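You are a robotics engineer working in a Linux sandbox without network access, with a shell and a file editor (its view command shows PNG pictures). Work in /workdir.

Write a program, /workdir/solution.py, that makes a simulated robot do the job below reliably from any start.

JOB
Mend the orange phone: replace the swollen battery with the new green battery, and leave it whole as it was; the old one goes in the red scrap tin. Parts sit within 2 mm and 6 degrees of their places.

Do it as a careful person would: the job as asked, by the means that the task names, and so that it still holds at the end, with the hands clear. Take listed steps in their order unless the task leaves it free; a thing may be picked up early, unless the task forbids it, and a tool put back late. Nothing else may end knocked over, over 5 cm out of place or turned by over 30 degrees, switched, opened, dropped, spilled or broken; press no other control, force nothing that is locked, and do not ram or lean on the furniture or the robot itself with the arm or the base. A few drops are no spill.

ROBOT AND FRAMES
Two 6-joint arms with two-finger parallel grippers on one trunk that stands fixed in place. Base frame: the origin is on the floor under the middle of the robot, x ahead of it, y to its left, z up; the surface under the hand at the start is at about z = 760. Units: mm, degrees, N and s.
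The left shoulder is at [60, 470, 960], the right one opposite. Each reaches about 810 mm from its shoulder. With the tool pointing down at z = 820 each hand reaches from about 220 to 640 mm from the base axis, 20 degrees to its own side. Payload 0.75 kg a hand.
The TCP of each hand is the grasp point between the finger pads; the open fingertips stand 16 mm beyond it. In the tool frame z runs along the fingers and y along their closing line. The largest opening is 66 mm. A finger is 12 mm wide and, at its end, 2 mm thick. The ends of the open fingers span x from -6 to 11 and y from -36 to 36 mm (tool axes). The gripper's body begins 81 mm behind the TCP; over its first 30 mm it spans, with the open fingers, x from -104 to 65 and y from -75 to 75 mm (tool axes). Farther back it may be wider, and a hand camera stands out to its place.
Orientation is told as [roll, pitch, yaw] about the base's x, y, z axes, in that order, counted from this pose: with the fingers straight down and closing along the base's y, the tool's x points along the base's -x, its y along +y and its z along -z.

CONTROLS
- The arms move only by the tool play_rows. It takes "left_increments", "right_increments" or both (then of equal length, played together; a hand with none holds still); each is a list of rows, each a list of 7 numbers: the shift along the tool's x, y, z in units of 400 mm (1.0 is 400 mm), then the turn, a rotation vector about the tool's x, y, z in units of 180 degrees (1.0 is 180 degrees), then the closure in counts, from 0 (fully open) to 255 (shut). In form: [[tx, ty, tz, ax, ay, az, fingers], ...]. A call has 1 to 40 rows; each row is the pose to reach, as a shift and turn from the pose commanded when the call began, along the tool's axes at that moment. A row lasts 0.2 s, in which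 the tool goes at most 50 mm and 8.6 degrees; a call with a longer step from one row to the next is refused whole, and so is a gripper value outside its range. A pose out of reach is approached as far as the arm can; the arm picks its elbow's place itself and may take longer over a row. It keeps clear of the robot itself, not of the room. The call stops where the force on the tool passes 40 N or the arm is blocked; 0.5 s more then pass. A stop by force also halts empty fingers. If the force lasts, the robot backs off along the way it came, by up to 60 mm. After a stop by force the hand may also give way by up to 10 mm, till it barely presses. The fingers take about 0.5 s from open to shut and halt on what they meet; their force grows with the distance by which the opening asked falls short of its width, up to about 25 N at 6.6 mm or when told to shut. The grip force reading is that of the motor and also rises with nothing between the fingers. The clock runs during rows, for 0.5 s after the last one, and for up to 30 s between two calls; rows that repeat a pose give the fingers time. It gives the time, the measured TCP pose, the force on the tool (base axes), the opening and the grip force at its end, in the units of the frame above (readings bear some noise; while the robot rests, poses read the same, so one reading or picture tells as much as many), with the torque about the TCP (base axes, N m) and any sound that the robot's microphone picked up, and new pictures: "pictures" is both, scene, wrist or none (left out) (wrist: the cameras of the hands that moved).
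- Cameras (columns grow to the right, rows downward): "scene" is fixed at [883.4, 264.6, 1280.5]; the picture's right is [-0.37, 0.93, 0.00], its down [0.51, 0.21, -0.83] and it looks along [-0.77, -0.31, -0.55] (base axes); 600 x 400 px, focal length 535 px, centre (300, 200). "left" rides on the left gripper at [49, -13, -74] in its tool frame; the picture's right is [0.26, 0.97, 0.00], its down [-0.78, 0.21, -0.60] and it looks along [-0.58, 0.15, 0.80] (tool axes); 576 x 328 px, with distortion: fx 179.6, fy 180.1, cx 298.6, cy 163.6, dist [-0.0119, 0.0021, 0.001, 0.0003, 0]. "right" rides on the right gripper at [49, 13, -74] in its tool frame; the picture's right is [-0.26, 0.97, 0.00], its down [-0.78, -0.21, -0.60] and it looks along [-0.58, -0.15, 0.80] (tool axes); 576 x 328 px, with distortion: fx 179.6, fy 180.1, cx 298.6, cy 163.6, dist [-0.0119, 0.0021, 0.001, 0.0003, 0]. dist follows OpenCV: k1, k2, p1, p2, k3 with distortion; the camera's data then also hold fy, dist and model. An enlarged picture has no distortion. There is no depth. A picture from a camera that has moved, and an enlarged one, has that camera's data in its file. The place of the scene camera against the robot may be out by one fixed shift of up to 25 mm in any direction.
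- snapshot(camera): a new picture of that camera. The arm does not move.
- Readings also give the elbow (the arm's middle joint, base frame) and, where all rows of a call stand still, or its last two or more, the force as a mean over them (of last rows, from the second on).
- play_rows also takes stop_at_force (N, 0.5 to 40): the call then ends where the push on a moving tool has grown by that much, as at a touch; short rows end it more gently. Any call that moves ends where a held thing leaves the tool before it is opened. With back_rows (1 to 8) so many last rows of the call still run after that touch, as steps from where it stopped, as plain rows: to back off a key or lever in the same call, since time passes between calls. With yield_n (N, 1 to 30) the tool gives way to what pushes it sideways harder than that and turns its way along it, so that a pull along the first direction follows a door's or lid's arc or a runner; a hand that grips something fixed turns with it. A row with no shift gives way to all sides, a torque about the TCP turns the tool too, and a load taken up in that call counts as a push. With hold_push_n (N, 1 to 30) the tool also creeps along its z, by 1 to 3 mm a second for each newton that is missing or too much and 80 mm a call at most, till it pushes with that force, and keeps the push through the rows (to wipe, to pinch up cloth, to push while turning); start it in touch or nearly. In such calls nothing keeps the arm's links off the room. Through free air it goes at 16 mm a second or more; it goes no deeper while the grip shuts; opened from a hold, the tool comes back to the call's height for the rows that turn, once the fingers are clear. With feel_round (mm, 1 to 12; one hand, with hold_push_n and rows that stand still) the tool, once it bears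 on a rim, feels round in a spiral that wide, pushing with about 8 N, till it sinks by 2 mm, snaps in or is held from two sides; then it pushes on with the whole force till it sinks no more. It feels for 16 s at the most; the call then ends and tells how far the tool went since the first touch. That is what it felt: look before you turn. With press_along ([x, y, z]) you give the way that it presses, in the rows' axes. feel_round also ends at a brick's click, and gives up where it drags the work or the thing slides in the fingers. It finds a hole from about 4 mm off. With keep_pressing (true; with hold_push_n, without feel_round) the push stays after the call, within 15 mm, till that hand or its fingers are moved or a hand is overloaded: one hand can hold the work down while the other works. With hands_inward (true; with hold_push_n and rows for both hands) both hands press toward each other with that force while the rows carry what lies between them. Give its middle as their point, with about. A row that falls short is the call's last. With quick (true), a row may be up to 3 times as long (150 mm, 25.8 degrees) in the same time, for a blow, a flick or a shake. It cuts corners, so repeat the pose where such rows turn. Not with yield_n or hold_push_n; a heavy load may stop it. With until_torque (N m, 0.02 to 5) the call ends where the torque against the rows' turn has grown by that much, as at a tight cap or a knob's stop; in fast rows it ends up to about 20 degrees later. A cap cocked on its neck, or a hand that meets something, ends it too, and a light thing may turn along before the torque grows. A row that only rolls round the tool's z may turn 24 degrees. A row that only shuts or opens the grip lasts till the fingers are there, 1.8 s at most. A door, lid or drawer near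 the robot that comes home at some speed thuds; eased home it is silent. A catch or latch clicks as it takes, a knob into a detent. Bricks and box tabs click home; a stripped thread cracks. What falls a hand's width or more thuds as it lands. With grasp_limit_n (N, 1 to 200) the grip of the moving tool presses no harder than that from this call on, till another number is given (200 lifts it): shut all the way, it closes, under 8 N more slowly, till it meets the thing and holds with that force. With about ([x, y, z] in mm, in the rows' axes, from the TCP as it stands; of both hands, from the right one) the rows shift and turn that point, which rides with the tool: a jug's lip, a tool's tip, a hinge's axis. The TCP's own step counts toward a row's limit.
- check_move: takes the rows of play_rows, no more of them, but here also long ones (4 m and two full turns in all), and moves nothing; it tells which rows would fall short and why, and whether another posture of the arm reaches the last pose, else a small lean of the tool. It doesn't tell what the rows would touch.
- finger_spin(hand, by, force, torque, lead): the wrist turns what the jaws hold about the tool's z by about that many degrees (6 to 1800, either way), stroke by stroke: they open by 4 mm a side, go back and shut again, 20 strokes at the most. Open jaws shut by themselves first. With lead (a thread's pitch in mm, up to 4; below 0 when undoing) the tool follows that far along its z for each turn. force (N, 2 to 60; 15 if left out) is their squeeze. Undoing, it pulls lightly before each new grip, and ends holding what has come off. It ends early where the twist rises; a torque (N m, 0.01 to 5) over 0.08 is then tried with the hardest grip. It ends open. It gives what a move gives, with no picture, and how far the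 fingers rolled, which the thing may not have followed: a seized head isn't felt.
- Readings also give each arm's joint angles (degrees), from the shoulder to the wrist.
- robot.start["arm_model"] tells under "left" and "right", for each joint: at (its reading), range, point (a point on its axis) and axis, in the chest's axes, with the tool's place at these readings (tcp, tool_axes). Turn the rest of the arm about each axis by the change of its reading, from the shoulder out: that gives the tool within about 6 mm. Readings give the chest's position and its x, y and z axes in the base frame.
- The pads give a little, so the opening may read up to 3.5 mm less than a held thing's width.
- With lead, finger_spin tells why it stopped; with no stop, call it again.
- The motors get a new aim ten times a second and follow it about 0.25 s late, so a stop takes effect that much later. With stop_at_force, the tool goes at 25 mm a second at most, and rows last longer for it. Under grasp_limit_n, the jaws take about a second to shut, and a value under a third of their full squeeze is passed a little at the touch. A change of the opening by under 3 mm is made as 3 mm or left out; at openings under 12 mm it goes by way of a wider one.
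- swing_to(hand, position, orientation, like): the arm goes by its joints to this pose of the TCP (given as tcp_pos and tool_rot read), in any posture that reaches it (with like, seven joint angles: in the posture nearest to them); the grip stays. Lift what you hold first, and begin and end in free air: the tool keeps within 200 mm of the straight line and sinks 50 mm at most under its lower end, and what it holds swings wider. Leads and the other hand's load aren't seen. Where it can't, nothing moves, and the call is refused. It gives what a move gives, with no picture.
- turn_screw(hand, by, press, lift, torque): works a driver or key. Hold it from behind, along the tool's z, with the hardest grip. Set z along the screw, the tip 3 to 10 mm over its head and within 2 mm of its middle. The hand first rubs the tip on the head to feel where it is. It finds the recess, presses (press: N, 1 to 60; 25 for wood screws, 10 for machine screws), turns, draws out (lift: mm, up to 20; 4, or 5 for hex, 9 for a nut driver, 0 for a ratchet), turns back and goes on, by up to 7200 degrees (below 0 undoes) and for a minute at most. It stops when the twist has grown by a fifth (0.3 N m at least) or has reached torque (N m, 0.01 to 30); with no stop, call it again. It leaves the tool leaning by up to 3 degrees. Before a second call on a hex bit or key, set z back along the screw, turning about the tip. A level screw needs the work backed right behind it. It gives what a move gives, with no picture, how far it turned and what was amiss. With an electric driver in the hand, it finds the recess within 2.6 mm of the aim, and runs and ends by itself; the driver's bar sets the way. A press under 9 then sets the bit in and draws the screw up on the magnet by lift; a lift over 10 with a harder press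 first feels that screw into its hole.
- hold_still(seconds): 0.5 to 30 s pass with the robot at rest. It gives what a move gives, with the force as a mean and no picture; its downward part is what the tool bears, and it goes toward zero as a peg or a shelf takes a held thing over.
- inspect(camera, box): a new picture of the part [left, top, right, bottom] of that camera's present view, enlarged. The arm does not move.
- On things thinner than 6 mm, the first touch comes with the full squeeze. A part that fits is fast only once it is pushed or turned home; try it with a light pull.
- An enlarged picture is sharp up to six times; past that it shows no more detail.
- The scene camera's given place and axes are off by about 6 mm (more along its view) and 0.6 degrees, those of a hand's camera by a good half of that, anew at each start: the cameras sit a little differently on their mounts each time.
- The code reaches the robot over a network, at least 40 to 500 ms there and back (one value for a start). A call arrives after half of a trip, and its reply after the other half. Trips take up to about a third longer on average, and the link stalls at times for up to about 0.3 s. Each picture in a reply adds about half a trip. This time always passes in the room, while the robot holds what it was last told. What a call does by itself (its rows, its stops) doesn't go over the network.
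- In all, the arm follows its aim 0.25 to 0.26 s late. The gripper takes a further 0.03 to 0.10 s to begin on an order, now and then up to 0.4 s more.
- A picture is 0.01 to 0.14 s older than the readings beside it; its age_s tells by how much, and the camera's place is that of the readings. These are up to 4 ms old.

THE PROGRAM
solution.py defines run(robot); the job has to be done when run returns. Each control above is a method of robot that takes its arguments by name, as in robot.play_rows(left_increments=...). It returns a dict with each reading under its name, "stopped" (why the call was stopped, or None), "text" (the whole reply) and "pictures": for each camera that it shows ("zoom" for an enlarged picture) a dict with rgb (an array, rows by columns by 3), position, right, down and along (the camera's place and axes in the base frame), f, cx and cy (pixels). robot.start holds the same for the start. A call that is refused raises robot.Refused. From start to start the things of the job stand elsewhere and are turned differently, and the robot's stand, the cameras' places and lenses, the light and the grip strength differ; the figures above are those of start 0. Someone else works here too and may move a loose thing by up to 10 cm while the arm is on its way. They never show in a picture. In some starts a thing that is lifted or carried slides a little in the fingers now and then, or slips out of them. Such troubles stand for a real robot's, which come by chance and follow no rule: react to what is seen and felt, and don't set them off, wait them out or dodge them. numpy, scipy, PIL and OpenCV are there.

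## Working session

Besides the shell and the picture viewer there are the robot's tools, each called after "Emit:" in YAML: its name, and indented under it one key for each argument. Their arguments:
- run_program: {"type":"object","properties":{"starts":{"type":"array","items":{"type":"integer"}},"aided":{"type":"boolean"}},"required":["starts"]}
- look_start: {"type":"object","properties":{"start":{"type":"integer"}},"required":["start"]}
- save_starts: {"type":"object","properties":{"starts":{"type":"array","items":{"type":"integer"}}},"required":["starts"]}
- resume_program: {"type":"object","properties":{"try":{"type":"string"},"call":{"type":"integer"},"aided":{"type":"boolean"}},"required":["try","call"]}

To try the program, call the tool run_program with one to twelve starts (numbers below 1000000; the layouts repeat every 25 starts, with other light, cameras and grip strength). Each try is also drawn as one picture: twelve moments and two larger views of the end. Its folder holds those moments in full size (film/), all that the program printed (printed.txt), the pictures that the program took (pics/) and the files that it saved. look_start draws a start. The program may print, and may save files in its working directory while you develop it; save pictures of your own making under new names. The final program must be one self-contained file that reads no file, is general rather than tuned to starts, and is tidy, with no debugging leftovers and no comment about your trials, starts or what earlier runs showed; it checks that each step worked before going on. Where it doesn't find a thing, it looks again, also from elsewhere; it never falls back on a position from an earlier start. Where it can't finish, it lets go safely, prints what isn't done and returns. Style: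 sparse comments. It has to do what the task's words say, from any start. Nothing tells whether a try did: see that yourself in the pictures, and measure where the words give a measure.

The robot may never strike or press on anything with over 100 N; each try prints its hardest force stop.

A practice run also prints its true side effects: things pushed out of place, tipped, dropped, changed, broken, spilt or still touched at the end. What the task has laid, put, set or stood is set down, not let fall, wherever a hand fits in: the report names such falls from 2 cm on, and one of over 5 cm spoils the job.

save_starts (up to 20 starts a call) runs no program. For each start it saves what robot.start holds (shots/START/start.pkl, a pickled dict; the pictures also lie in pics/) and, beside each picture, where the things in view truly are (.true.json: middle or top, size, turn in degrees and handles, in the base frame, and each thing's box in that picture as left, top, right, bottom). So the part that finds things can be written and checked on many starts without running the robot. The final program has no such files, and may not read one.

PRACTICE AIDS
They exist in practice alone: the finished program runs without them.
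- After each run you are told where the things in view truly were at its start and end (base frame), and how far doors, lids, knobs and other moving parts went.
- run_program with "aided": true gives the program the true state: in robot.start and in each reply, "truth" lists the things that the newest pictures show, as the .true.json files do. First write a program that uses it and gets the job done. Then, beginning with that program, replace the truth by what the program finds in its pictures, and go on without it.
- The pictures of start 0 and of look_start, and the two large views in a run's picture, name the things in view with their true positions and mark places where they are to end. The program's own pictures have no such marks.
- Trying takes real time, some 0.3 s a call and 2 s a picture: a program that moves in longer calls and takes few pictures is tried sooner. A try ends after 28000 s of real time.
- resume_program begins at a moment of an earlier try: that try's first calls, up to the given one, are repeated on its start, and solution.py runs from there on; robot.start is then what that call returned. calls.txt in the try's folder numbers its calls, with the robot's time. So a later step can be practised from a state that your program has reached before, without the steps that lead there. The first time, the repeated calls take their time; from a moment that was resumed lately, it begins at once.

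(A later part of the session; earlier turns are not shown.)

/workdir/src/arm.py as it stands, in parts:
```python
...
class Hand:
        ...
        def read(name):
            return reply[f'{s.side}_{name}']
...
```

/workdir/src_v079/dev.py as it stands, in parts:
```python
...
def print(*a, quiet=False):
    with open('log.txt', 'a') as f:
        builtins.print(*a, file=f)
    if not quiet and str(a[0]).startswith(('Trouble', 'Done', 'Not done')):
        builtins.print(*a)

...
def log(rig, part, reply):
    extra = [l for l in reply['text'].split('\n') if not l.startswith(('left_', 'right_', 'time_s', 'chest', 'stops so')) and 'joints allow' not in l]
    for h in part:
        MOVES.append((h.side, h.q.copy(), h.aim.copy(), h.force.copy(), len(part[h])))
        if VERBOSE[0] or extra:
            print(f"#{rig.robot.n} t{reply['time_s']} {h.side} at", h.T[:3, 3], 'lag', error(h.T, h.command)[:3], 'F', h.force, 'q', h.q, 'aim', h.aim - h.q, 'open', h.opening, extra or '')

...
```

```bash
cd /workdir && cat src/job.py
```

```text
LOOK = 45
ATTEMPTS = 18
PULLS = [(4, 0, 0)] + [(1.5, 0, 0)] * 5 + [(1.5, 1.5, 0)] * 7 + [(1, 1.5, 1.5)] * 16


class Job:
    def __init__(s, robot):
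        s.robot, s.rig = robot, Rig(robot)
        s.hands = s.rig.hands
        s.site = site = Site(s.hands)
        s.phone, s.door, s.old, s.new, s.tin = site.phone, site.door, site.old, site.new, site.tin
        s.scene = Picture(robot.start['pictures']['scene'])
        s.shift, s.home = np.zeros(3), None

    # Seeing

    def glance(s, things, fresh=False):
        """Checks with the scene camera where these things lie, and gives those that it sees."""
        s.scene = Picture(s.rig.call('snapshot', camera='scene')['pictures']['scene'])
        s.scene.place[:3, 3] += s.shift
        for held in filter(None, map(s.site.held, s.hands)):
            s.scene.hide(held.box())
        found = {thing: s.site.spot(s.scene, thing, thing.T, 330 if thing.misses else 130) for thing in things}
        for thing, T in found.items():
            seen(s, None, s.scene, thing, T, 0, 'scene')  #DEV
            if T is not None and (fresh or thing.misses or moved(T, thing.T) and moved(thing.kind.end_for_end(T), thing.T)):
                thing.T = T
        return [thing for thing in things if found[thing] is not None]

    def survey(s, fresh=False):
        """Finds the loose things again; the hands look for what stays missing."""
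        things = [thing for thing in s.site.lying(but=s.site.rest) if thing is not s.old or thing.misses]
        found = s.glance(things, fresh)
        for thing in things:
            if thing.misses > (thing in found):
                s.hunt(thing)
        if s.new.within is None and not s.new.upsets and s.new.T[2, 3] > BENCH + REST.top - 4:
            s.site.rest.T = raised(level(s.new.T), BENCH - s.new.T[2, 3])

    def hunt(s, thing):
        stands = sorted(lattice((280, 380), (-200, -70, 70, 200)), key=lambda p: np.linalg.norm(p + (60, 0) - thing.T[:2, 3]))
        for x, y in stands:
            hand = s.hands[int(y < 0)]
            s.fly(hand, tips(x, y, BENCH + 110))
            pic = s.view(hand)
            s.park(hand)
            for z in (thing.T[2, 3], BENCH):
                T = s.site.spot(pic, thing, pose(x + 60, y, z, yaw=heading(thing.T)), 180)
                note('hunt', thing.name, x, y, pic.found)  #DEV
                if T is not None:
                    thing.T, thing.misses = T, 0
                    return
        raise Trouble(f'the {thing.name} is not to be seen')

    def view(s, hand, around=None, part=None):
        """A picture in which the part under the hand is measured anew and then left out."""
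        part = part or s.site.held(hand)
        pic = hand.picture(around if around is None or part is None else np.vstack([around, part.box()]))
        if part:
            if part.within is hand:
                T, share = track(pic, [part.clamped()], part.kind, (0.3, 3, 2))
            else:
                T, share = track(pic, [part.T], part.kind, (2, 2, 10))
            seen(s, hand, pic, part, T, share, 'held')  #DEV
            if share > 0.5:
                part.T = T
            pic.hide(part.box())
        return pic

    def measure(s, pic, thing, T, tilt):
        """A thing's pose refined, and the share of its edges found. An upset part may lean or lie upside down, the door sit askew."""
        upset = thing.upsets and thing is not s.phone
        turns = (15, 15, 20) if upset else (tilt, tilt, 20)
        start = T
        T, share = track(pic, [T], thing.kind, turns)
        if upset and thing.back:
            side = thing.front if printed(pic, T) else thing.back
            if side is not thing.kind:
                thing.kind, T, share = side, facing(pic, at_height(pic, T, thing.T[2, 3]), side, thing.T), 0
                note('SIDE', thing.name, 'front' if side is thing.front else 'back')  #DEV
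        if share < (0.95 if upset else 0.8):
            leans = [at_height(pic, T, BENCH + 7) @ pose(roll=roll) for roll in (-28, 28)]
            leans += [level(T) @ pose(0, 0, 0, *lean) for lean in lattice((-14, 0, 14), (-14, 0, 14))]
            T, share = track(pic, [T] + (leans if upset else [level(T)]), thing.kind, turns)
        if upset and share < 0.9:
            T, share = track(pic, [T, facing(pic, T, thing.kind, T)], thing.kind, turns)
        if share < 0.88 and thing is s.phone is s.door.within:
            guesses = T, at_height(pic, T, thing.T[2, 3]), at_height(pic, start, thing.T[2, 3]), T @ pose(yaw=180)
            cap, offset, better = max((gauge(pic, guess) for guess in guesses), key=lambda result: result[2])
            note('GAUGE', undelta(offset), share, better)  #DEV
            if better > max(share + 0.1, 0.8):
                T, share = cap, better
                s.site.assign(s.door, s.phone, offset @ s.door.seat)
        fit(pic, T, thing.kind.edges, (2,), (50, 50, 50, *turns))  #DEV
        return T, share

    def look(s, hand, thing, reach=0, part=None):
        """Measures a thing from the hand; with a reach, after searching that far round where it should be."""
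        T, tilt, share = thing.T, 1, 0
        truing = reach and thing is s.phone and not s.site.held(hand)
        if reach:
            pic = s.view(hand, part=part)
            for dz, tilt in ((0, 2), (10, 15), (-12, 2)):
                T = s.site.find(pic, thing, raised(thing.T, dz), reach, tilt)
                if T is not None:
                    break
            seen(s, hand, pic, thing, T, pic.found, 'wide')  #DEV
        if T is None and lean_of(thing.T) > 12:
            T = thing.T
        if T is not None:
            pic = s.view(hand, apply(T, thing.kind.corners), part)
            T, share = s.measure(pic, thing, T, 15 if truing else tilt)
            seen(s, hand, pic, thing, T, share, 'zoom')  #DEV
        if share <= (0.8 if share and s.site.doubtful(thing, T) else 0.62):
            thing.misses += 1
            raise Trouble(f'the {thing.name} is not where it was')
        if truing and share > 0.85 and lean_of(hand.raw(T)) < 10 and abs(T[2, 3] - BENCH) < 18:
            T = hand.true_up(T)
            note(hand.side, 'skew', rel(frame(hand.skew))[3:], 'lift', hand.lift)  #DEV
        thing.T, thing.misses = T, 0

    def approach(s, hand, thing, go, reach=130):
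        """Goes to where a thing should be and looks, until it is there."""
        for looks_left in (2, 1, 0):
            expected = thing.T
            go()
            try:
                s.look(hand, thing, reach)
            except Trouble:
                if not (looks_left and s.site.held(hand)):
                    raise
                s.glance([thing])
            else:
                if not moved(thing.T, expected, 30):
                    return
        raise Trouble(f'the {thing.name} does not stay put')

    def visit(s, thing):
        _, hand, grip, _ = cheapest([s.site.route(thing, thing.T, [thing.T])], f'way to reach the {thing.name}')
        s.approach(hand, thing, lambda: s.fly(hand, raised(level(thing.T) @ grip, LOOK + 15)))
        return hand

    # Moving

    def fly(s, hand, goal):
        way = [raised(T, BENCH + 70 - T[2, 3]) for T in (hand.T, goal) if T[2, 3] < BENCH + 62]
        hand.travel(*way, goal)

    def park(s, hand):
        goal = s.site.parking(hand, s.scene.place[:3, 3])
        if np.linalg.norm((goal - hand.T)[:3, 3]) > 30:
            hand.asked = WIDE
            s.fly(hand, goal)

    def draw_clear(s, hand, thing, grip, near):
        """Slides a thing away from what hems it in, under one fingertip as the jaws close. Tells whether it did."""
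        shift = s.site.hemming(thing, grip, near) and s.site.way_out(hand, thing, grip)
        if not shift:
            return False
        opening = min(2 * abs(shift) + hand.span / 2 + 4, WIDE)
        beside = level(thing.T) @ frame(grip[:3, :3], (thing.kind.middle or 0, 0, 0)) @ pose(0, np.sign(shift) * opening / 2)
        hand.travel(thing.T @ raised(grip, 34))
        hand.jaws(opening)
        hand.travel(raised(beside, 32))
        hand.settle(raised(beside, 26), (2, 2, 3))
        hand.lower(raised(beside, -12), 2.5)
        hand.jaws(opening - 2 * abs(shift))
        note('drawn', shift, hand.force)  #DEV
        thing.T = level(thing.T) @ frame(p=shift * grip[:3, 1])
        hand.travel(raised(hand.T, 30))
        return True

    def take(s, hand, thing, grip, may_slide=True):
        sight = s.phone if thing is s.door and thing.within is s.phone else thing
        planned, hand.span = thing.T, thing.kind.span(grip)
        hand.asked = hand.span + PLAY
        s.approach(hand, sight, lambda: s.fly(hand, raised(thing.T @ grip, LOOK)), 35 if thing.within else 130)
        if moved(thing.T, planned, 35):
            raise Trouble(f'the {thing.name} lies elsewhere')
        if thing.upsets and may_slide and s.draw_clear(hand, thing, grip, 2):
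            return s.take(hand, thing, grip, may_slide=False)
        if 0 < thing.upsets < 5 and s.tin in s.site.hemming(thing, grip, 2):
            raise Trouble(f'the {thing.name} lies too close to the tin')
        above = thing.kind.top + 6 - grip[2, 3]
        hover = above + 4 + s.site.overtopped(thing, grip)
        for height, tolerance in [(above, (2, 2, 3))] + [(0, (1, 1, 0.7))] * 4:
            if hover:
                hand.travel(thing.T @ raised(grip, hover))
            hand.settle(thing.T @ raised(grip, height), tolerance)
            s.look(hand, sight)
            off = np.abs(error(inv(thing.T) @ hand.T, grip))
            if np.all(off < (2, 2, 1.2, 3, 4, 3)):
                break
            hover = off[2] + 2 if hand.force[2] > TOUCH else 0
            if hover and off[2] > height + tolerance[2] + 0.5:
                s.rig.relax(hand)
                if may_slide and s.draw_clear(hand, thing, grip, 12):
                    return s.take(hand, thing, grip, may_slide=False)
                hand.jaws(max(hand.asked - 4.5, hand.span + 2))
                note('narrowed', hand.opening)  #DEV
        if np.any(off[:3] > (5, 4, 4 if thing.within is None and s.site.clear(thing) else 2.5)):
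            raise Trouble(f'the fingers do not get to the {thing.name}')
        if hand.force[2] > 2 * TOUCH:
            s.rig.relax(hand)
        hand.jaws(0, FIRM if grip is HOLD else thing.squeeze)
        if not hand.holds():
            raise Trouble(f'the fingers missed the {thing.name}')
        s.look(hand, sight)

    def release(s, hand):
        if hand.asked == 0:
            s.rig.relax(hand)
            hand.jaws(min(hand.opening + PLAY, WIDE))
        thing = s.site.held(hand)
        if thing:
            thing.pass_to(None)
            thing.upsets = int(not s.site.clear(thing))
        if hand.T[2, 3] < BENCH + 45:
            hand.travel(raised(hand.T, BENCH + 55 - hand.T[2, 3]))

    def carry(s, thing, goal):
        """Brings a held thing over a goal, just high enough to clear all that lies on the bench."""
        hand = thing.within
        for T, speed in ((thing.T, 8), (goal, 15)):
            hand.travel(raised(T, CARRY - T[2, 3]) @ inv(thing.place), speed=speed, load=apply(thing.place, thing.kind.corners))
            if not hand.holds():
                raise Trouble(f'the {thing.name} has slipped')

    def lay(s, thing, goal):
        hand = thing.within
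        s.view(hand, thing.box())
        hand.travel(raised(goal, 9) @ inv(thing.place), speed=10)
        hand.lower(raised(goal, -12) @ inv(thing.place))
        s.release(hand)
        thing.T = goal
        s.look(hand, thing, 130)

    def put(s, thing, goal):
        s.carry(thing, goal)
        s.lay(thing, goal)

    def fetch(s, thing, goals, seating=False):
        """Takes a thing with a hand and a grip that get it to one of the goals, by way of a free place if need be."""
        awkward = seating and thing.within is None and thing.upsets > 1
        if awkward or s.site.route(thing, thing.T, goals, seating)[0] == np.inf:
            stop = s.site.stopover(thing, goals, seating)
            hand = s.fetch(thing, [stop])
            s.put(thing, stop)
            s.park(hand)
        cost, hand, grip, _ = cheapest([s.site.route(thing, thing.T, goals, seating)], f'grip for the {thing.name}')
        note('fetch', thing.name, hand.side, reltip(grip), cost)  #DEV
        thing.tried(grip)
        try:
            s.take(hand, thing, grip)
        finally:
            thing.upsets += 1
        s.site.assign(thing, hand, inv(hand.T) @ thing.T)
        return hand

    def turn_over(s, part):
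        """Sets a held battery down, takes it by one end, stands it on the other and lays it over."""
        carrier = part.within
        s.put(part, s.site.aside(part, lambda T: s.site.turning(T)[0]))
        s.park(carrier)
        _, hand, part.T = cheapest([s.site.turning(level(part.T))], f'way to turn the {part.name} over')
        s.take(hand, part, END_GRIP)
        T = level(part.T)
        try:
            hand.travel(*(T @ G for G in STANDING_UP), speed=10)
            hand.picture()  #DEV
            hand.lower(T @ raised(LAYING_OVER[0], -12))
            hand.picture()  #DEV
            foot = frame(p=(hand.T - T @ LAYING_OVER[0])[:3, 3] - 4 * UP) @ T
            hand.travel(*(foot @ G for G in LAYING_OVER), speed=5)
            note('laid over', rel(inv(T) @ foot), reltip(inv(T) @ hand.T), hand.force, hand.opening)  #DEV
            hand.picture()  #DEV
            part.kind = part.front
        finally:
            part.upsets = 1
        s.release(hand)

    def pull_out(s, part):
        """One hand holds the phone down while the other pulls a latched part off it."""
        if s.site.roles(s.phone.T)[0] + s.site.hindrance(s.phone, s.phone.T, HOLD) > 2.5 or not s.site.clear(s.phone):
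            s.shift_phone(s.site.workplace())
        _, holder, worker = cheapest([s.site.roles(s.phone.T)], 'way to reach the phone with both hands')
        s.take(holder, s.phone, HOLD)
        for _ in range(6):
            if holder.force[2] < 17:
                s.rig.load({holder: UP * (holder.force[2] - 21) * 0.6})
        s.rig.catches = 0
        s.take(worker, part, part.pull)
        start, place, gap = worker.T, inv(worker.T) @ part.T, (worker.T - holder.T)[2, 3]

        def parted():
            return (worker.T - holder.T)[2, 3] > gap + 10 and holder.holds()

        try:
            s.rig.relax(worker)
            for up, down, apart in PULLS:
                apart = apart * s.phone.T[:3, 0]
                s.rig.load({worker: up * UP - apart, holder: apart - down * UP * (holder.force[2] < 25.5)})
                if s.rig.catches < 0:
                    worker.travel(raised(start, 22), speed=5)
                note('pull', worker.T[2, 3] - start[2, 3], worker.force, np.linalg.norm(worker.force), 'at', worker.T[:3, 3], 'holder', holder.T[:3, 3], holder.force, s.rig.catches)  #DEV
                if parted() or np.linalg.norm(worker.force) > 31 or not (worker.holds() and holder.holds()):
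                    break
        finally:
            if parted() and worker.holds() or s.rig.catches < 0 and not worker.holds():
                s.site.assign(part, worker, place)
        if part.within is s.phone:
            raise Trouble(f'the {part.name} did not come loose')
        s.release(holder)
        s.park(holder)

    def shift_phone(s, goal):
        note('phone to', rel(goal))  #DEV
        hand = s.fetch(s.phone, [goal])
        if s.home is None:
            s.home = level(s.phone.T)
        s.put(s.phone, goal)
        s.park(hand)

    def misfit(s, part):
        """How far a part is from its seat, against what a snap needs."""
        off = undelta(inv(s.phone.T @ part.seat) @ part.T)
        note('misfit', off)  #DEV
        return (np.abs(off) / (1.3, 1.0, 3.0, 5, 4, 2.5)).max()

    def snapped(s):
        return s.rig.catches > 0

    def whole(s):
        return s.door.within is s.phone and s.snapped() and s.misfit(s.door) < 1.2

    def line_up(s, hand, part):
        """Sets a held part lightly on its seat, again and again until it lies true."""
        def aim(back, up):
            return s.phone.T @ pose(-back * (part is s.door), 0, up) @ part.seat @ inv(part.place)

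        hand.travel(aim(4, 14), speed=10)
        hand.settle(aim(3, 9), (1.5, 1.5, 2))
        for attempt in range(5):
            s.look(hand, s.phone)
            hand.settle(aim(1.5, 4), (0.6, 0.6, 1))
            s.look(hand, s.phone)
            hand.lower(aim(0.6, -3), 1.2)
            s.look(hand, s.phone)
            if s.snapped() or s.misfit(part) < 1 + 0.2 * attempt:
                return
            hand.travel(raised(hand.T, 5))
            hand.travel(aim(1.5, 5))
        raise Trouble(f'the {part.name} does not line up')

    def press(s, hand, limit):
        for _ in range(14):
            if s.snapped() or hand.force[2] > limit:
                break
            s.rig.load({hand: -3 * UP})
            note('press', hand.T[:3, 3], hand.force, s.rig.catches)  #DEV

    def in_seat(s, hand, part):
        s.look(hand, s.phone, part=part)
        return s.misfit(part) < 2

    def press_from_above(s, hand, part):
        if not s.in_seat(hand, part):
            raise Trouble(f'the {part.name} is not in its seat')
        top = frame(hand.T[:3, :3], apply(part.T, (part.kind.middle - 2, 0, part.kind.top)))
        hand.jaws(0)
        hand.travel(raised(top, 10), speed=10)
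        hand.settle(raised(top, 7), (2, 2, 2))
        hand.lower(raised(top, -6))
        s.press(hand, 32)
        s.rig.relax(hand)
        hand.travel(raised(hand.T, 45))
        hand.jaws(WIDE)

    def tug(s, hand, part):
        """Lifts a part that lies on the phone; if the phone comes along, it is fast and is set down again."""
        home = level(s.phone.T)
        hand.travel(raised(hand.T, 12), speed=4)
        s.phone.T = raised(s.phone.T, 6)
        s.look(hand, s.phone, 40)
        note('tug', (part.T - s.phone.T @ part.seat)[:3, 3])  #DEV
        if np.linalg.norm((part.T - s.phone.T @ part.seat)[:3, 3]) > 6:
            return False
        s.rig.catches = 1
        s.site.assign(part, s.phone, part.seat)
        s.phone.pass_to(hand)
        s.lay(s.phone, home)
        return True

    def seat(s, part):
        """Fits a part and presses it home. If no snap is heard, the next attempt tries it with a light pull."""
        if part.within is s.phone and s.snapped():
            return
        hand = s.fetch(part, [s.phone.T @ part.seat], seating=True)
        if part.kind is part.back:
            s.turn_over(part)
            raise Trouble(f'the {part.name} lay upside down')
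        if s.phone.covers(part.T) and s.tug(hand, part):
            return
        s.approach(hand, s.phone, lambda: s.carry(part, s.site.lookout(part)))
        s.carry(part, s.phone.T @ part.seat)
        s.rig.catches, seated = 0, False
        try:
            s.line_up(hand, part)
            s.press(hand, 26)
            s.release(hand)
            if not s.snapped():
                s.press_from_above(hand, part)
                seated = s.in_seat(hand, part)
        finally:
            if seated or s.snapped():
                s.site.assign(part, s.phone, part.seat)
        if not s.snapped():
            raise Trouble(f'the {part.name} was not heard to snap in')
        s.look(hand, s.phone)

    def empty_hands(s):
        s.rig.relax(*(hand for hand in s.hands if hand.asked == 0))
        for hand in sorted(s.hands, key=lambda h: s.site.held(h) is not None):
            thing = s.site.held(hand)
            if thing:
                hand.jaws(0, thing.squeeze)
                if hand.holds():
                    s.glance([other for other in s.site.lying() if other.misses and other.kind.edges])
                    s.put(thing, s.site.aside(thing))
                else:
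                    thing.pass_to(None)
                    thing.T, thing.upsets = pose(*thing.T[:2, 3], BENCH, yaw=heading(thing.T)), 1
            s.release(hand)
            s.park(hand)

    def recover(s):
        """Leaves both hands empty and parked, and what they held on the bench."""
        for _ in range(4):
            try:
                return s.empty_hands()
            except (Trouble, s.robot.Refused) as trouble:
                print('Trouble:', trouble)
                troubled(s)  #DEV
        for hand in s.hands:
            with contextlib.suppress(Trouble, s.robot.Refused):
                if s.site.held(hand):
                    hand.lower(raised(hand.T, -60), 3)
                s.release(hand)

    # The steps

    def get_ready(s):
        """Finds the things, then lines up the hands' cameras with the fingers and the scene camera with the hands."""
        site = s.site
        for thing in (s.phone, s.new, s.tin):
            T = site.spot(s.scene, thing, thing.T, 330)
            if T is not None:
                thing.T, thing.misses = T, 0
        site.rest.T = raised(s.new.T, -REST.top)
        site.bench = Bench(s.scene, site.lying())
        for hand in s.hands:
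            s.park(hand)
        for hand in s.hands:
            s.calibrate(hand)
            s.park(hand)
        s.survey()
        s.park(s.visit(s.phone))
        T = s.phone.T
        s.survey(fresh=True)
        shift = np.r_[(T - s.phone.T)[:2, 3], 0]
        note('shift', shift)  #DEV
        if np.linalg.norm(shift) > 60:
            raise Trouble('the cameras disagree about the phone')
        s.shift += shift
        site.bench.shift = s.shift
        s.survey(fresh=True)

    def calibrate(s, hand):
        views, share = [], 0
        for T in s.site.backdrops(hand):
            s.fly(hand, T)
            share = hand.calibrate(views)
            if share > 0.97:
                break
        if share < 0.85:
            raise Trouble(f'the {hand.side} camera does not make out its fingers')

    def open_phone(s):
        if s.door.within is s.phone:
            s.pull_out(s.door)
        elif s.site.clear(s.door):
            return
        else:
            s.fetch(s.door, [s.door.T])
        s.put(s.door, s.site.aside(s.door))

    def scrap_old(s):
        def goal():
            grip = inv(s.old.place)
            return cheapest(((hand.effort(T @ grip), T) for T in s.site.in_tin()), 'way to the tin')[1]

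        def landed(hand):
            if s.tin.covers(s.old.T):
                s.look(hand, s.tin, 40)
            if s.site.scrapped():
                s.old.pass_to(s.tin)
            return s.old.within is s.tin

        if s.old.within is s.phone:
            s.pull_out(s.old)
        elif s.old.within is None:
            hand = s.visit(s.old)
            if not landed(hand):
                s.park(hand)
                s.fetch(s.old, s.site.in_tin())
        if s.old.within in s.hands:
            hand = s.old.within
            s.approach(hand, s.tin, lambda: s.carry(s.old, goal()))
            s.put(s.old, goal())
            if not landed(hand):
                raise Trouble('the swollen battery does not lie flat in the tin')

    def close_phone(s):
        if s.door.within is s.phone and s.snapped():
            s.park(s.visit(s.phone))
            if not s.whole():
                s.pull_out(s.door)
                s.empty_hands()
        s.seat(s.door)
        if not s.whole():
            raise Trouble('the door sits askew')

    def put_back(s):
        if not s.whole():
            s.close_phone()
            s.empty_hands()
        if s.home is not None and moved(s.phone.T, s.site.near(s.phone, s.home)):
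            s.shift_phone(s.site.near(s.phone, s.home))
        if not s.whole():
            raise Trouble('the door no longer sits fast and true')

    def attempt(s, step):
        for _ in range(ATTEMPTS):
            try:
                if s.site.bench:
                    s.survey()
                step()
                for hand in s.hands:
                    s.park(hand)
                return True
            except (Trouble, s.robot.Refused) as trouble:
                print('Trouble:', trouble)
                troubled(s)  #DEV
                s.recover()
        return False


def run(robot):
    robot = Counted(robot)  #DEV
    job = Job(robot)
    steps = [('find the things', job.get_ready), ('take off the door', job.open_phone),
             ('put the swollen battery in the tin', job.scrap_old), ('fit the new battery', lambda: job.seat(job.new)),
             ('refit the door', job.close_phone), ('put the phone back', job.put_back)]
    for k, (name, step) in enumerate(steps):
        begin(job, name)  #DEV
        if not job.attempt(step):
            print('Not done:', ', '.join(name for name, _ in steps[k:]))
            return
    print('Done.')
```

View /workdir/runs/084_start199/film.png

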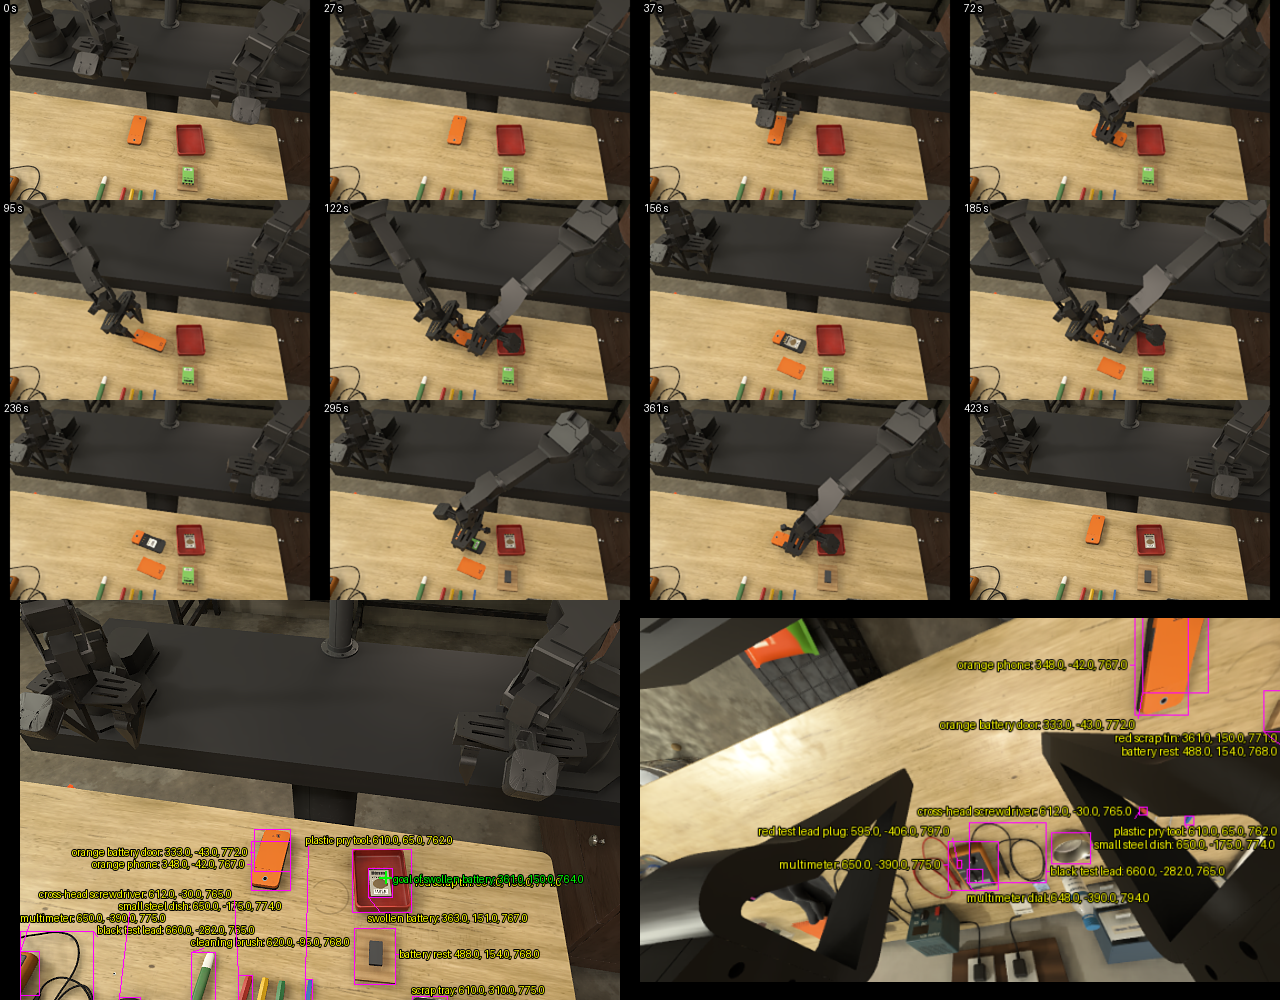

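View /workdir/runs/084_start182/film.png

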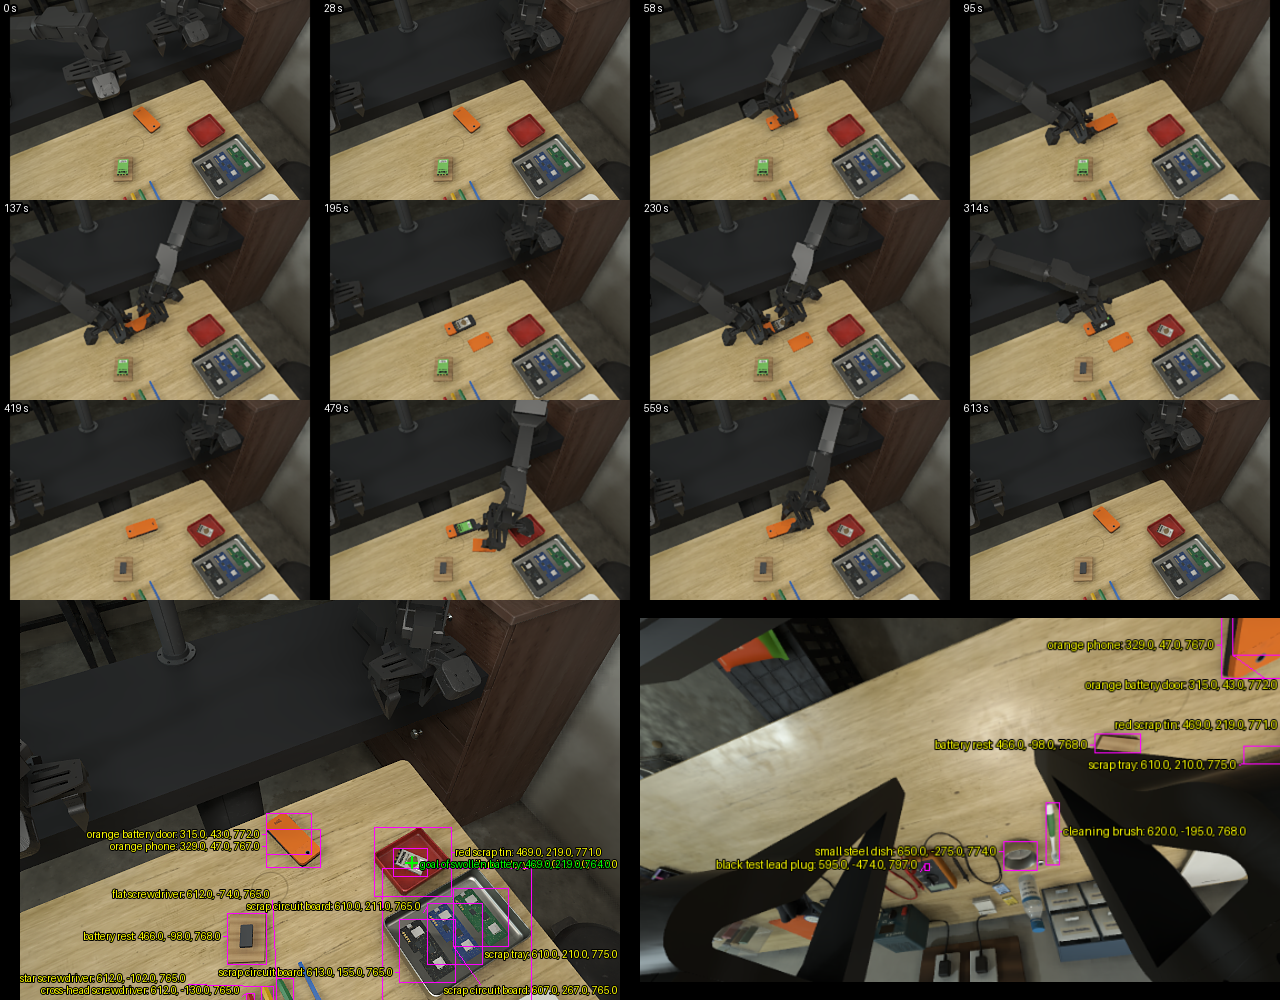

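```bash
cd /workdir && for d in runs/084_*; do echo "== $d"; grep -aE "heard|HEARD|Trouble|GAUGE|hunt|SIDE" $d/log.txt | sed -E 's/.*(heard.*)/\1/' | cut -c1-110; grep -a misfit $d/log.txt | tail -1; done
```

```text
== runs/084_start182
heard: pop']
heard: pop']
heard: pop']
heard: pop']
heard: snap']
Trouble: the door lies elsewhere
Trouble: stopped in row 4 (left hand): the held thing left the tool; the commanded pose is now the measured on
Trouble: the left hand cannot reach there
Trouble: stopped in row 5 (left hand): the held thing left the tool; the commanded pose is now the measured on
heard: snap']
   GAUGE [ 0.2 0.1 -0. 0. 0. -0.3] 0.88 0.88
   misfit [0. 0. 0. 0. 0. 0.]
== runs/084_start186
Trouble: stopped in row 6 (left hand): the held thing left the tool; the commanded pose is now the measured on
heard: pop']
heard: pop']
heard: pop']
heard: pop']
heard: snap']
heard: snap']
   misfit [0. 0. 0. 0. 0. 0.]
== runs/084_start187
   hunt new battery 380.0 70.0 [[1.06, 0.78]]
heard: pop']
heard: pop']
heard: pop']
heard: pop']
heard: snap']
heard: snap']
Trouble: stopped in row 6 (left hand): the held thing left the tool; the commanded pose is now the measured on
Trouble: stopped in row 1 (left hand): the held thing left the tool; the commanded pose is now the measured on
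Trouble: stopped in row 4 (left hand): the held thing left the tool; the commanded pose is now the measured on
   misfit [0. 0. 0. 0. 0. 0.]
== runs/084_start193
heard: pop']
heard: pop']
heard: pop']
heard: snap']
Trouble: the door lies elsewhere
heard: snap']
   GAUGE [-0. 0.2 -0. -0. 0. -0. ] 0.87 0.87
   misfit [0. 0. 0. 0. 0. 0.]
== runs/084_start194
heard: pop']
heard: pop']
heard: pop']
heard: pop']
heard: snap']
heard: snap']
   GAUGE [-0.2 0.1 0. -0. 0. 0. ] 0.88 0.87
   misfit [0. 0. 0. 0. 0. 0.]
== runs/084_start195
heard: pop']
heard: pop']
heard: pop']
heard: snap']
heard: snap']
heard: pop']
heard: pop']
heard: snap']
heard: snap']
Trouble: stopped in row 6 (left hand): the held thing left the tool; the commanded pose is now the measured on
   GAUGE [-0.4 0. -0. -0. 0. 0.1] 0.87 0.88
   misfit [0. 0. 0. 0. 0. 0.]
== runs/084_start196
Trouble: stopped in row 6 (left hand): the held thing left the tool; the commanded pose is now the measured on
heard: pop']
heard: pop']
heard: pop']
heard: pop']
heard: snap']
heard: snap']
   misfit [0. 0. 0. 0. 0. 0.]
== runs/084_start197
heard: pop']
heard: pop']
heard: pop']
heard: pop']
heard: snap']
heard: snap']
   misfit [0. 0. 0. 0. 0. 0.]
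== runs/084_start198
heard: pop']
   GAUGE [-1.9 -0.4 -0. 0. 0. 0.3] 0.76 0.94
heard: pop']
heard: pop']
heard: snap']
heard: snap']
   misfit [0. 0. 0. 0. 0. 0.]
== runs/084_start199
heard: pop']
heard: pop']
heard: pop']
heard: pop']
heard: snap']
heard: snap']
   misfit [0. 0. 0. 0. 0. 0.]
== runs/084_start64
heard: pop']
heard: pop']
heard: pop']
heard: pop']
heard: snap']
heard: snap']
   GAUGE [-0.3 0.3 -0. -0. 0. -0.7] 0.86 0.91
   misfit [0. 0. 0. 0. 0. 0.]
== runs/084_start65
heard: pop']
heard: pop']
heard: pop']
heard: pop']
heard: snap']
heard: snap']
   misfit [0. 0. 0. 0. 0. 0.]
```

```bash
cd /workdir && grep -an "put the phone back" runs/084_start187/log.txt; sed -n "$(grep -an 'put the phone back' runs/084_start187/log.txt | cut -d: -f1),\$p" runs/084_start187/log.txt | cut -c1-200 | head -120
```

```text
149:== put the phone back  (call 255, t 343.2)
== put the phone back  (call 255, t 343.2)
CHECKPOINT stepputback 255
   misfit [0. 0. 0. 0. 0. 0.]
   phone to [419.7 63.3 760. 0. 0. 24.3]
   fetch phone left [ 0. 0. 3.4 0. 10. 0. ] 0.51
   #258 left wide phone at [316. 77.7 763.8 1.4 1.4 -89.7] tip [ 2.9 -3. 43.5 -0.2 8.7 -1.1] [[0.95, 0.91]]
   #259 left zoom phone at [316.1 77.8 763.6 2.5 1.5 -89.8] tip [ 2.9 -2.2 43.7 -1.3 8.5 -1.2] 0.98
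   left skew [-2.4 0.2 0.1] lift -2.4
   left settled 1 [-0.5 -0.2 0.6] [ 0.3 -0. 0.2] F [-0.4 0.6 -0.6]
   #262 left zoom phone at [314.2 76.5 760.1 -0. -0.1 -89.8] tip [-0.6 -0.2 20.5 0. 10.5 0.2] 0.97
   left settled 1 [0.3 0.2 0.5] [ 0.1 -0. 0.1] F [ 1.1 -0.9 1.8]
   #264 left zoom phone at [313.8 76.5 760.3 -0. -0.3 -89.9] tip [ 0.3 0.6 3.7 0. 10.2 0.2] 0.96
   #266 left zoom phone at [314.2 76.8 760.1 0.1 -0.2 -89.7] tip [-1.5 -0.1 1.2 -0.3 10.7 0.1] 0.94
#267 t358.7 left at [315.9  77.9 800.3] lag [ 0.   0.  -2.4] F [-0.1 -1.2 -0.5] q [ 60.1  41.7  74.6  -6.7  75.1 -27.1] aim [0. 0. 0. 0. 0. 0.] open 30.4 ['stopped in row 6 (left hand): the held thing
Trouble: stopped in row 6 (left hand): the held thing left the tool; the commanded pose is now the measured one
   at call 267 [('left', array([315.9,  77.9, 800.3]), 30.4, array([-0.1, -1.2, -0.5])), ('right', array([ 298.7, -278.8,  965.6]), 65.9, array([-0.1,  1.5,  1.1]))]
   misfit [0. 0. 0. 0. 0. 0.]
   phone to [419.7 63.3 760. 0. 0. 24.3]
   fetch phone left [ 0. 0. 3.4 0. -10. 0. ] 0.5
   #276 left wide phone at [315.1 73.6 757.2 -0.7 -0.5 -91.3] tip [-1.9 -1.1 51.5 0.6 -9.7 1.4] [[0.86, 0.85]]
   #277 left zoom phone at [314.9 73.8 757.4 -1.1 -0.3 -91.3] tip [ -1.9 -1.3 51.3 1.1 -10. 1.4] 0.93
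   left skew [-2.1 -1. 0.1] lift 0.21
   left settled 1 [0.5 0.3 1.6] [-0.2 -0. 0.1] F [-0.9 1.7 1. ]
   #280 left zoom phone at [315.4 73.9 759.6 -0. -0.1 -91.4] tip [ 0.4 0.9 22.1 0.1 -10. 0.2] 0.92
   left settled 3 [-0.9 -0.3 -0.7] [0.1 0.1 0.3] F [ 0.8 -0.7 0. ]
   #284 left zoom phone at [315.5 73.6 759.9 -0.1 -0.2 -91.4] tip [-1.2 -0.4 2.3 -0.1 -9.9 0.3] 0.92
   #286 left zoom phone at [314.5 73.8 759.9 -0.1 -0.1 -91.2] tip [ -0.8 -0.1 1.5 0.2 -10.1 -0.1] 0.95
#288 t388.4 left at [315.3  74.7 802.2] lag [0.  0.  0.2] F [ 0.6  1.3 -1.7] q [ 55.   30.6  94.3   7.1  49.  -40. ] aim [0. 0. 0. 0. 0. 0.] open 36.4 ['stopped in row 1 (left hand): the held thing le
Trouble: stopped in row 1 (left hand): the held thing left the tool; the commanded pose is now the measured one
   at call 288 [('left', array([315.3,  74.7, 802.2]), 36.4, array([ 0.6,  1.3, -1.7])), ('right', array([ 298.7, -278.8,  965.6]), 65.9, array([ 1.1,  0.8, -0.3]))]
   misfit [0. 0. 0. 0. 0. 0.]
   phone to [419.7 63.3 760. 0. 0. 24.3]
   fetch phone left [14. 0. 2.5 0. 0. 0. ] 0.82
   #297 left wide phone at [314.4 72.4 761.5 0.3 -0.3 -92.6] tip [15.1 0. 46.8 -0.3 0.1 2.1] [[0.83, 0.91]]
   #298 left zoom phone at [314.3 72.8 761.5 0.5 -0.7 -92.6] tip [15.9 0.2 46.7 -0.5 0.6 2.2] 0.97
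   left skew [-1.3 -0.5 0.1] lift -1.49
   left settled 2 [-1. 0.1 -1.4] [0.3 0. 0.2] F [-2.1 3.3 0.1]
   #302 left zoom phone at [313.6 73.1 759.5 0. -0. -92.5] tip [12.7 0.4 19.1 -0.1 0.3 0.2] 0.9
   left settled 6 [-0.4 -0.4 -0.2] [ 0.1 0.1 -0.2] F [ 3.6 -3.6 -2.4]
   #309 left zoom phone at [313.3 73.1 758.6 0. 0.2 -92.7] tip [13.5 -0.1 3.2 -0. -0.1 -0. ] 0.93
   #311 left zoom phone at [312.5 72.6 759.5 -0. 0.4 -93. ] tip [12.5 -0. 3. -0.1 -0.2 0.3] 0.92
#313 t423.1 left at [329.8  61.8 798.6] lag [ 0.   0.  -1.5] F [ 0.2 -0.6  0.5] q [ 56.9  38.7  79.5  -0.6  63.2 -18.4] aim [0. 0. 0. 0. 0. 0.] open 27.0 ['stopped in row 4 (left hand): the held thing
Trouble: stopped in row 4 (left hand): the held thing left the tool; the commanded pose is now the measured one
   at call 313 [('left', array([329.8,  61.8, 798.6]), 27.0, array([ 0.2, -0.6,  0.5])), ('right', array([ 298.7, -278.8,  965.6]), 65.9, array([-0.2,  0.6,  0.2]))]
   misfit [0. 0. 0. 0. 0. 0.]
   phone to [419.7 63.3 760. 0. 0. 24.3]
   fetch phone left [0. 0. 2.5 0. 0. 0. ] 1.27
   #322 left wide phone at [320. 67.7 759.4 0.3 0.3 -84.4] tip [-5.6 6.9 48.5 -0.3 -0.4 8.7] [[0.88, 0.91]]
   #323 left zoom phone at [319.9 67.8 759.4 0.4 0.6 -84.4] tip [-5.8 7.1 48.4 -0.5 -0.7 8.8] 0.94
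   left skew [-2. -0.1 0.1] lift -0.95
   left settled 1 [ 1.7 -0.4 0.7] [-0.2 -0.1 -0.2] F [ 0.8 -1. 1.3]
   #326 left zoom phone at [319.4 67.1 759.9 -0. -0. -84.4] tip [ 1.6 -0.2 20.8 0.1 -0.2 -0.2] 0.93
   left settled 5 [-0.5 0.6 -0.6] [ 0.1 0. -0. ] F [ 2.4 -2.3 -2.1]
   #332 left zoom phone at [319.8 67.1 759.7 0.2 0.1 -84.4] tip [-0.5 0.3 2.1 -0.2 0. -0. ] 0.93
   #334 left zoom phone at [320.1 67.1 759.8 0.2 0.1 -84.4] tip [-0.7 -0.2 1.9 0.1 -0.2 -0.1] 0.94
   #337 left held phone at [419.1 63.8 794.7 0. 0.1 24.2] tip [-0.7 -0.2 2.1 0. 0. -0. ] 0.88
   left lowered 3 [ 0.9 -0.7 11.3 -0.2 -0.2 -0. ] F [ 0.7 -1.1 7.3]
   #346 left wide phone at [420.2 62.2 759.9 0.1 0.7 24.4] tip [-1.2 -0.9 56.1 -0.7 -0.6 -0. ] [[0.93, 0.91]]
   #347 left zoom phone at [420.2 62.1 759.6 -0.3 0.7 24.2] tip [-1.2 -1.1 56.4 -0.3 -0.6 0.1] 0.95
   left skew [-1.4 -0.7 0.1] lift -0.53
   misfit [0. 0. 0. 0. 0. 0.]
Done.
```

```bash
cd /workdir && grep -anE "heard|===|---|fit the|refit|misfit|tug|fetch|Trouble" runs/084_start195/log.txt | cut -c1-220
```

```text
12:   fetch phone left [0. 0. 2.5 0. 0. 0. ] 0.31
43:#90 t109.2 left at [324.6  -7.7 772.5] lag [ -3.1   5.7 -14.8] F [-0.9  2.7 -0.8] q [ 54.3  41.2  83.9  24.3  43.  117.7] aim [-0.  -1.1 -0.1  0.7 -0.5 -0.2] open 47.0 ['heard: pop']
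44:#90 t109.2 right at [309.4 -42.5 763.5] lag [10.6 17.5 31.9] F [ 0.5  0.8 19. ] q [ 54.3  32.3 110.8  53.7  14.9 102.9] aim [-0.2  2.2  1.5 -1.   0.2 -0.3] open 47.5 ['heard: pop']
67:#142 t177.8 left at [322.5  -5.5 768.2] lag [-1.7  2.3 -7.7] F [-0.7  1.3 -0.7] q [ 55.2  42.2  82.   20.   45.6 121.8] aim [ 0.  -0.5 -0.  -0.  -0.3  0. ] open 32.8 ['heard: pop']
68:#143 t179.3 left at [322.6  -5.7 768.5] lag [ -3.5   5.5 -13.7] F [-1.4  1.4 -4.1] q [ 55.2  42.2  81.8  19.9  45.8 121.8] aim [-0.  -1.  -0.2  0.3 -0.5 -0.1] open 32.8 ['heard: snap']
69:#143 t179.3 right at [307.7 -46.1 763.3] lag [12.2 16.2 29.4] F [ 0.4 -0.5 19.7] q [ 54.9  31.5 111.1  45.9  14.7 111.4] aim [-0.   2.1  1.5  0.1  0.2 -1.1] open 47.4 ['heard: snap']
75:#148 t186.3 left at [326.2 -12.3 777.7] lag [ -3.2   5.1 -16.9] F [ 0.4 -0.3 -3.3] q [ 55.2  41.7  81.1  20.6  45.5 122. ] aim [ 0.  -1.4 -0.1  0.1 -0.3 -0.2] open 32.8 ['heard: pop']
76:#148 t186.3 right at [307.8 -46.5 763.4] lag [12.3 15.8 29.5] F [ 0.5 -0.2 18.8] q [ 54.8  31.5 111.2  46.   14.7 111.5] aim [ 0.   2.2  1.5  0.   0.2 -1.2] open 47.4 ['heard: pop']
89:== fit the new battery  (call 176, t 222.1)
91:   fetch new battery right [ 0. 0. 1.6 0. 0. 180. ] 0.48
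112:   misfit [-0.2 0.2 0.9 0.1 -0. 0.1]
114:#224 t269.5 right at [325.5  -9.  767.6] lag [ 3.6  6.1 19.5] F [-2.  -4.1 12.2] q [ 61.8  50.3  64.9  -4.4  66.1 -15.8] aim [ 0.   1.2  0.9 -0.1 -0.7 -0.1] open 32.8 ['heard: snap']
117:== refit the door  (call 229, t 278.2)
118:CHECKPOINT steprefitdoor 229
119:   fetch door left [ -8. 0. 2.4 0. 20. 180. ] 0.12
140:   misfit [ 0.3 0.6 1.1 -0. 0.2 0.2]
143:#272 t321.6 left at [321.7  -7.3 770.8] lag [  7.1 -12.8  21.2] F [-0.7 -0.3 16.3] q [ 55.   40.8  84.8  23.1  41.8 117.9] aim [-0.   2.   0.9 -0.8  0.3 -0.4] open 47.0 ['heard: snap']
146:   misfit [0. 0. 0. 0. 0. 0.]
149:   misfit [0. 0. 0. 0. 0. 0.]
151:   fetch phone left [ 0. 0. 3.4 0. -10. 0. ] 0.6
161:Trouble: stopped in row 6 (left hand): the held thing left the tool; the commanded pose is now the measured one
163:   misfit [0. 0. 0. 0. 0. 0.]
165:   fetch phone left [ 0. 0. 4.2 0. -20. 0. ] 0.77
180:   misfit [0. 0. 0. 0. 0. 0.]
```

```bash
cd /workdir && cat > /tmp/slips.py <<'E'
import glob,re,sys,collections
for pre in sys.argv[1:]:
    tot=collections.Counter(); sl=collections.Counter()
    for d in sorted(glob.glob(f'runs/{pre}_*')):
        try: L=open(d+'/log.txt',errors='ignore').read().split('\n')
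        except: continue
        cur=None; ev=[]
        for l in L:
            m=re.match(r'\s+fetch (phone|door|new battery|swollen battery)',l)
            if m: cur=m[1]; tot[cur]+=1; ev.append(cur[0])
            if l.startswith('== put the swollen'): cur='swollen battery'; tot[cur]+=1; ev.append('s')
            if l.strip().startswith('pull') and cur in (None,'phone'): cur='door'; tot[cur]+=1; ev.append('d')
            if l.startswith('Trouble') and ('left the tool' in l or 'slipped' in l): sl[cur]+=1; ev.append('!')
        if '!' in ev: print('  ',d,''.join(ev))
    print(pre,dict(tot),dict(sl))
E
python3 /tmp/slips.py 070 071 072 073 074 079 080 082 084
```

```text
070 {} {}
071 {'door': 2, 'phone': 1} {}
072 {'phone': 8, 'door': 8, 'swollen battery': 11, 'new battery': 13} {}
   runs/073_start152 pdddsnn!nnnnnnnnnn
   runs/073_start154 ppddsssn!nnndddd!!dp!p
   runs/073_start155 ppdsn!nnnnnd!ddp
073 {'phone': 18, 'door': 33, 'swollen battery': 16, 'new battery': 33} {'new battery': 3, 'door': 3, 'phone': 1}
   runs/074_start163 p!pddsnnn!nddddp
   runs/074_start185 pddssssnnnddd!dp!p
074 {'phone': 21, 'door': 54, 'swollen battery': 19, 'new battery': 19} {'phone': 2, 'new battery': 1, 'door': 1}
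   runs/079_start179 pdsndp!p
079 {'phone': 25, 'door': 25, 'swollen battery': 12, 'new battery': 13} {'phone': 1}
   runs/080_start186 pdsn!nnnnnnnnnnndp
   runs/080_start187 pdsnnnndd!dp
080 {'phone': 23, 'door': 24, 'swollen battery': 11, 'new battery': 26} {'new battery': 1, 'door': 1}
   runs/082_start185 pppppp!p
082 {'phone': 37} {'phone': 1}
   runs/084_start182 pdsndd!ddd!dp
   runs/084_start186 p!pdsndp
   runs/084_start187 pdsndp!p!p!p
   runs/084_start195 pdsndp!p
   runs/084_start196 p!pdsndp
084 {'phone': 30, 'door': 30, 'swollen battery': 12, 'new battery': 13} {'door': 2, 'phone': 6}
```

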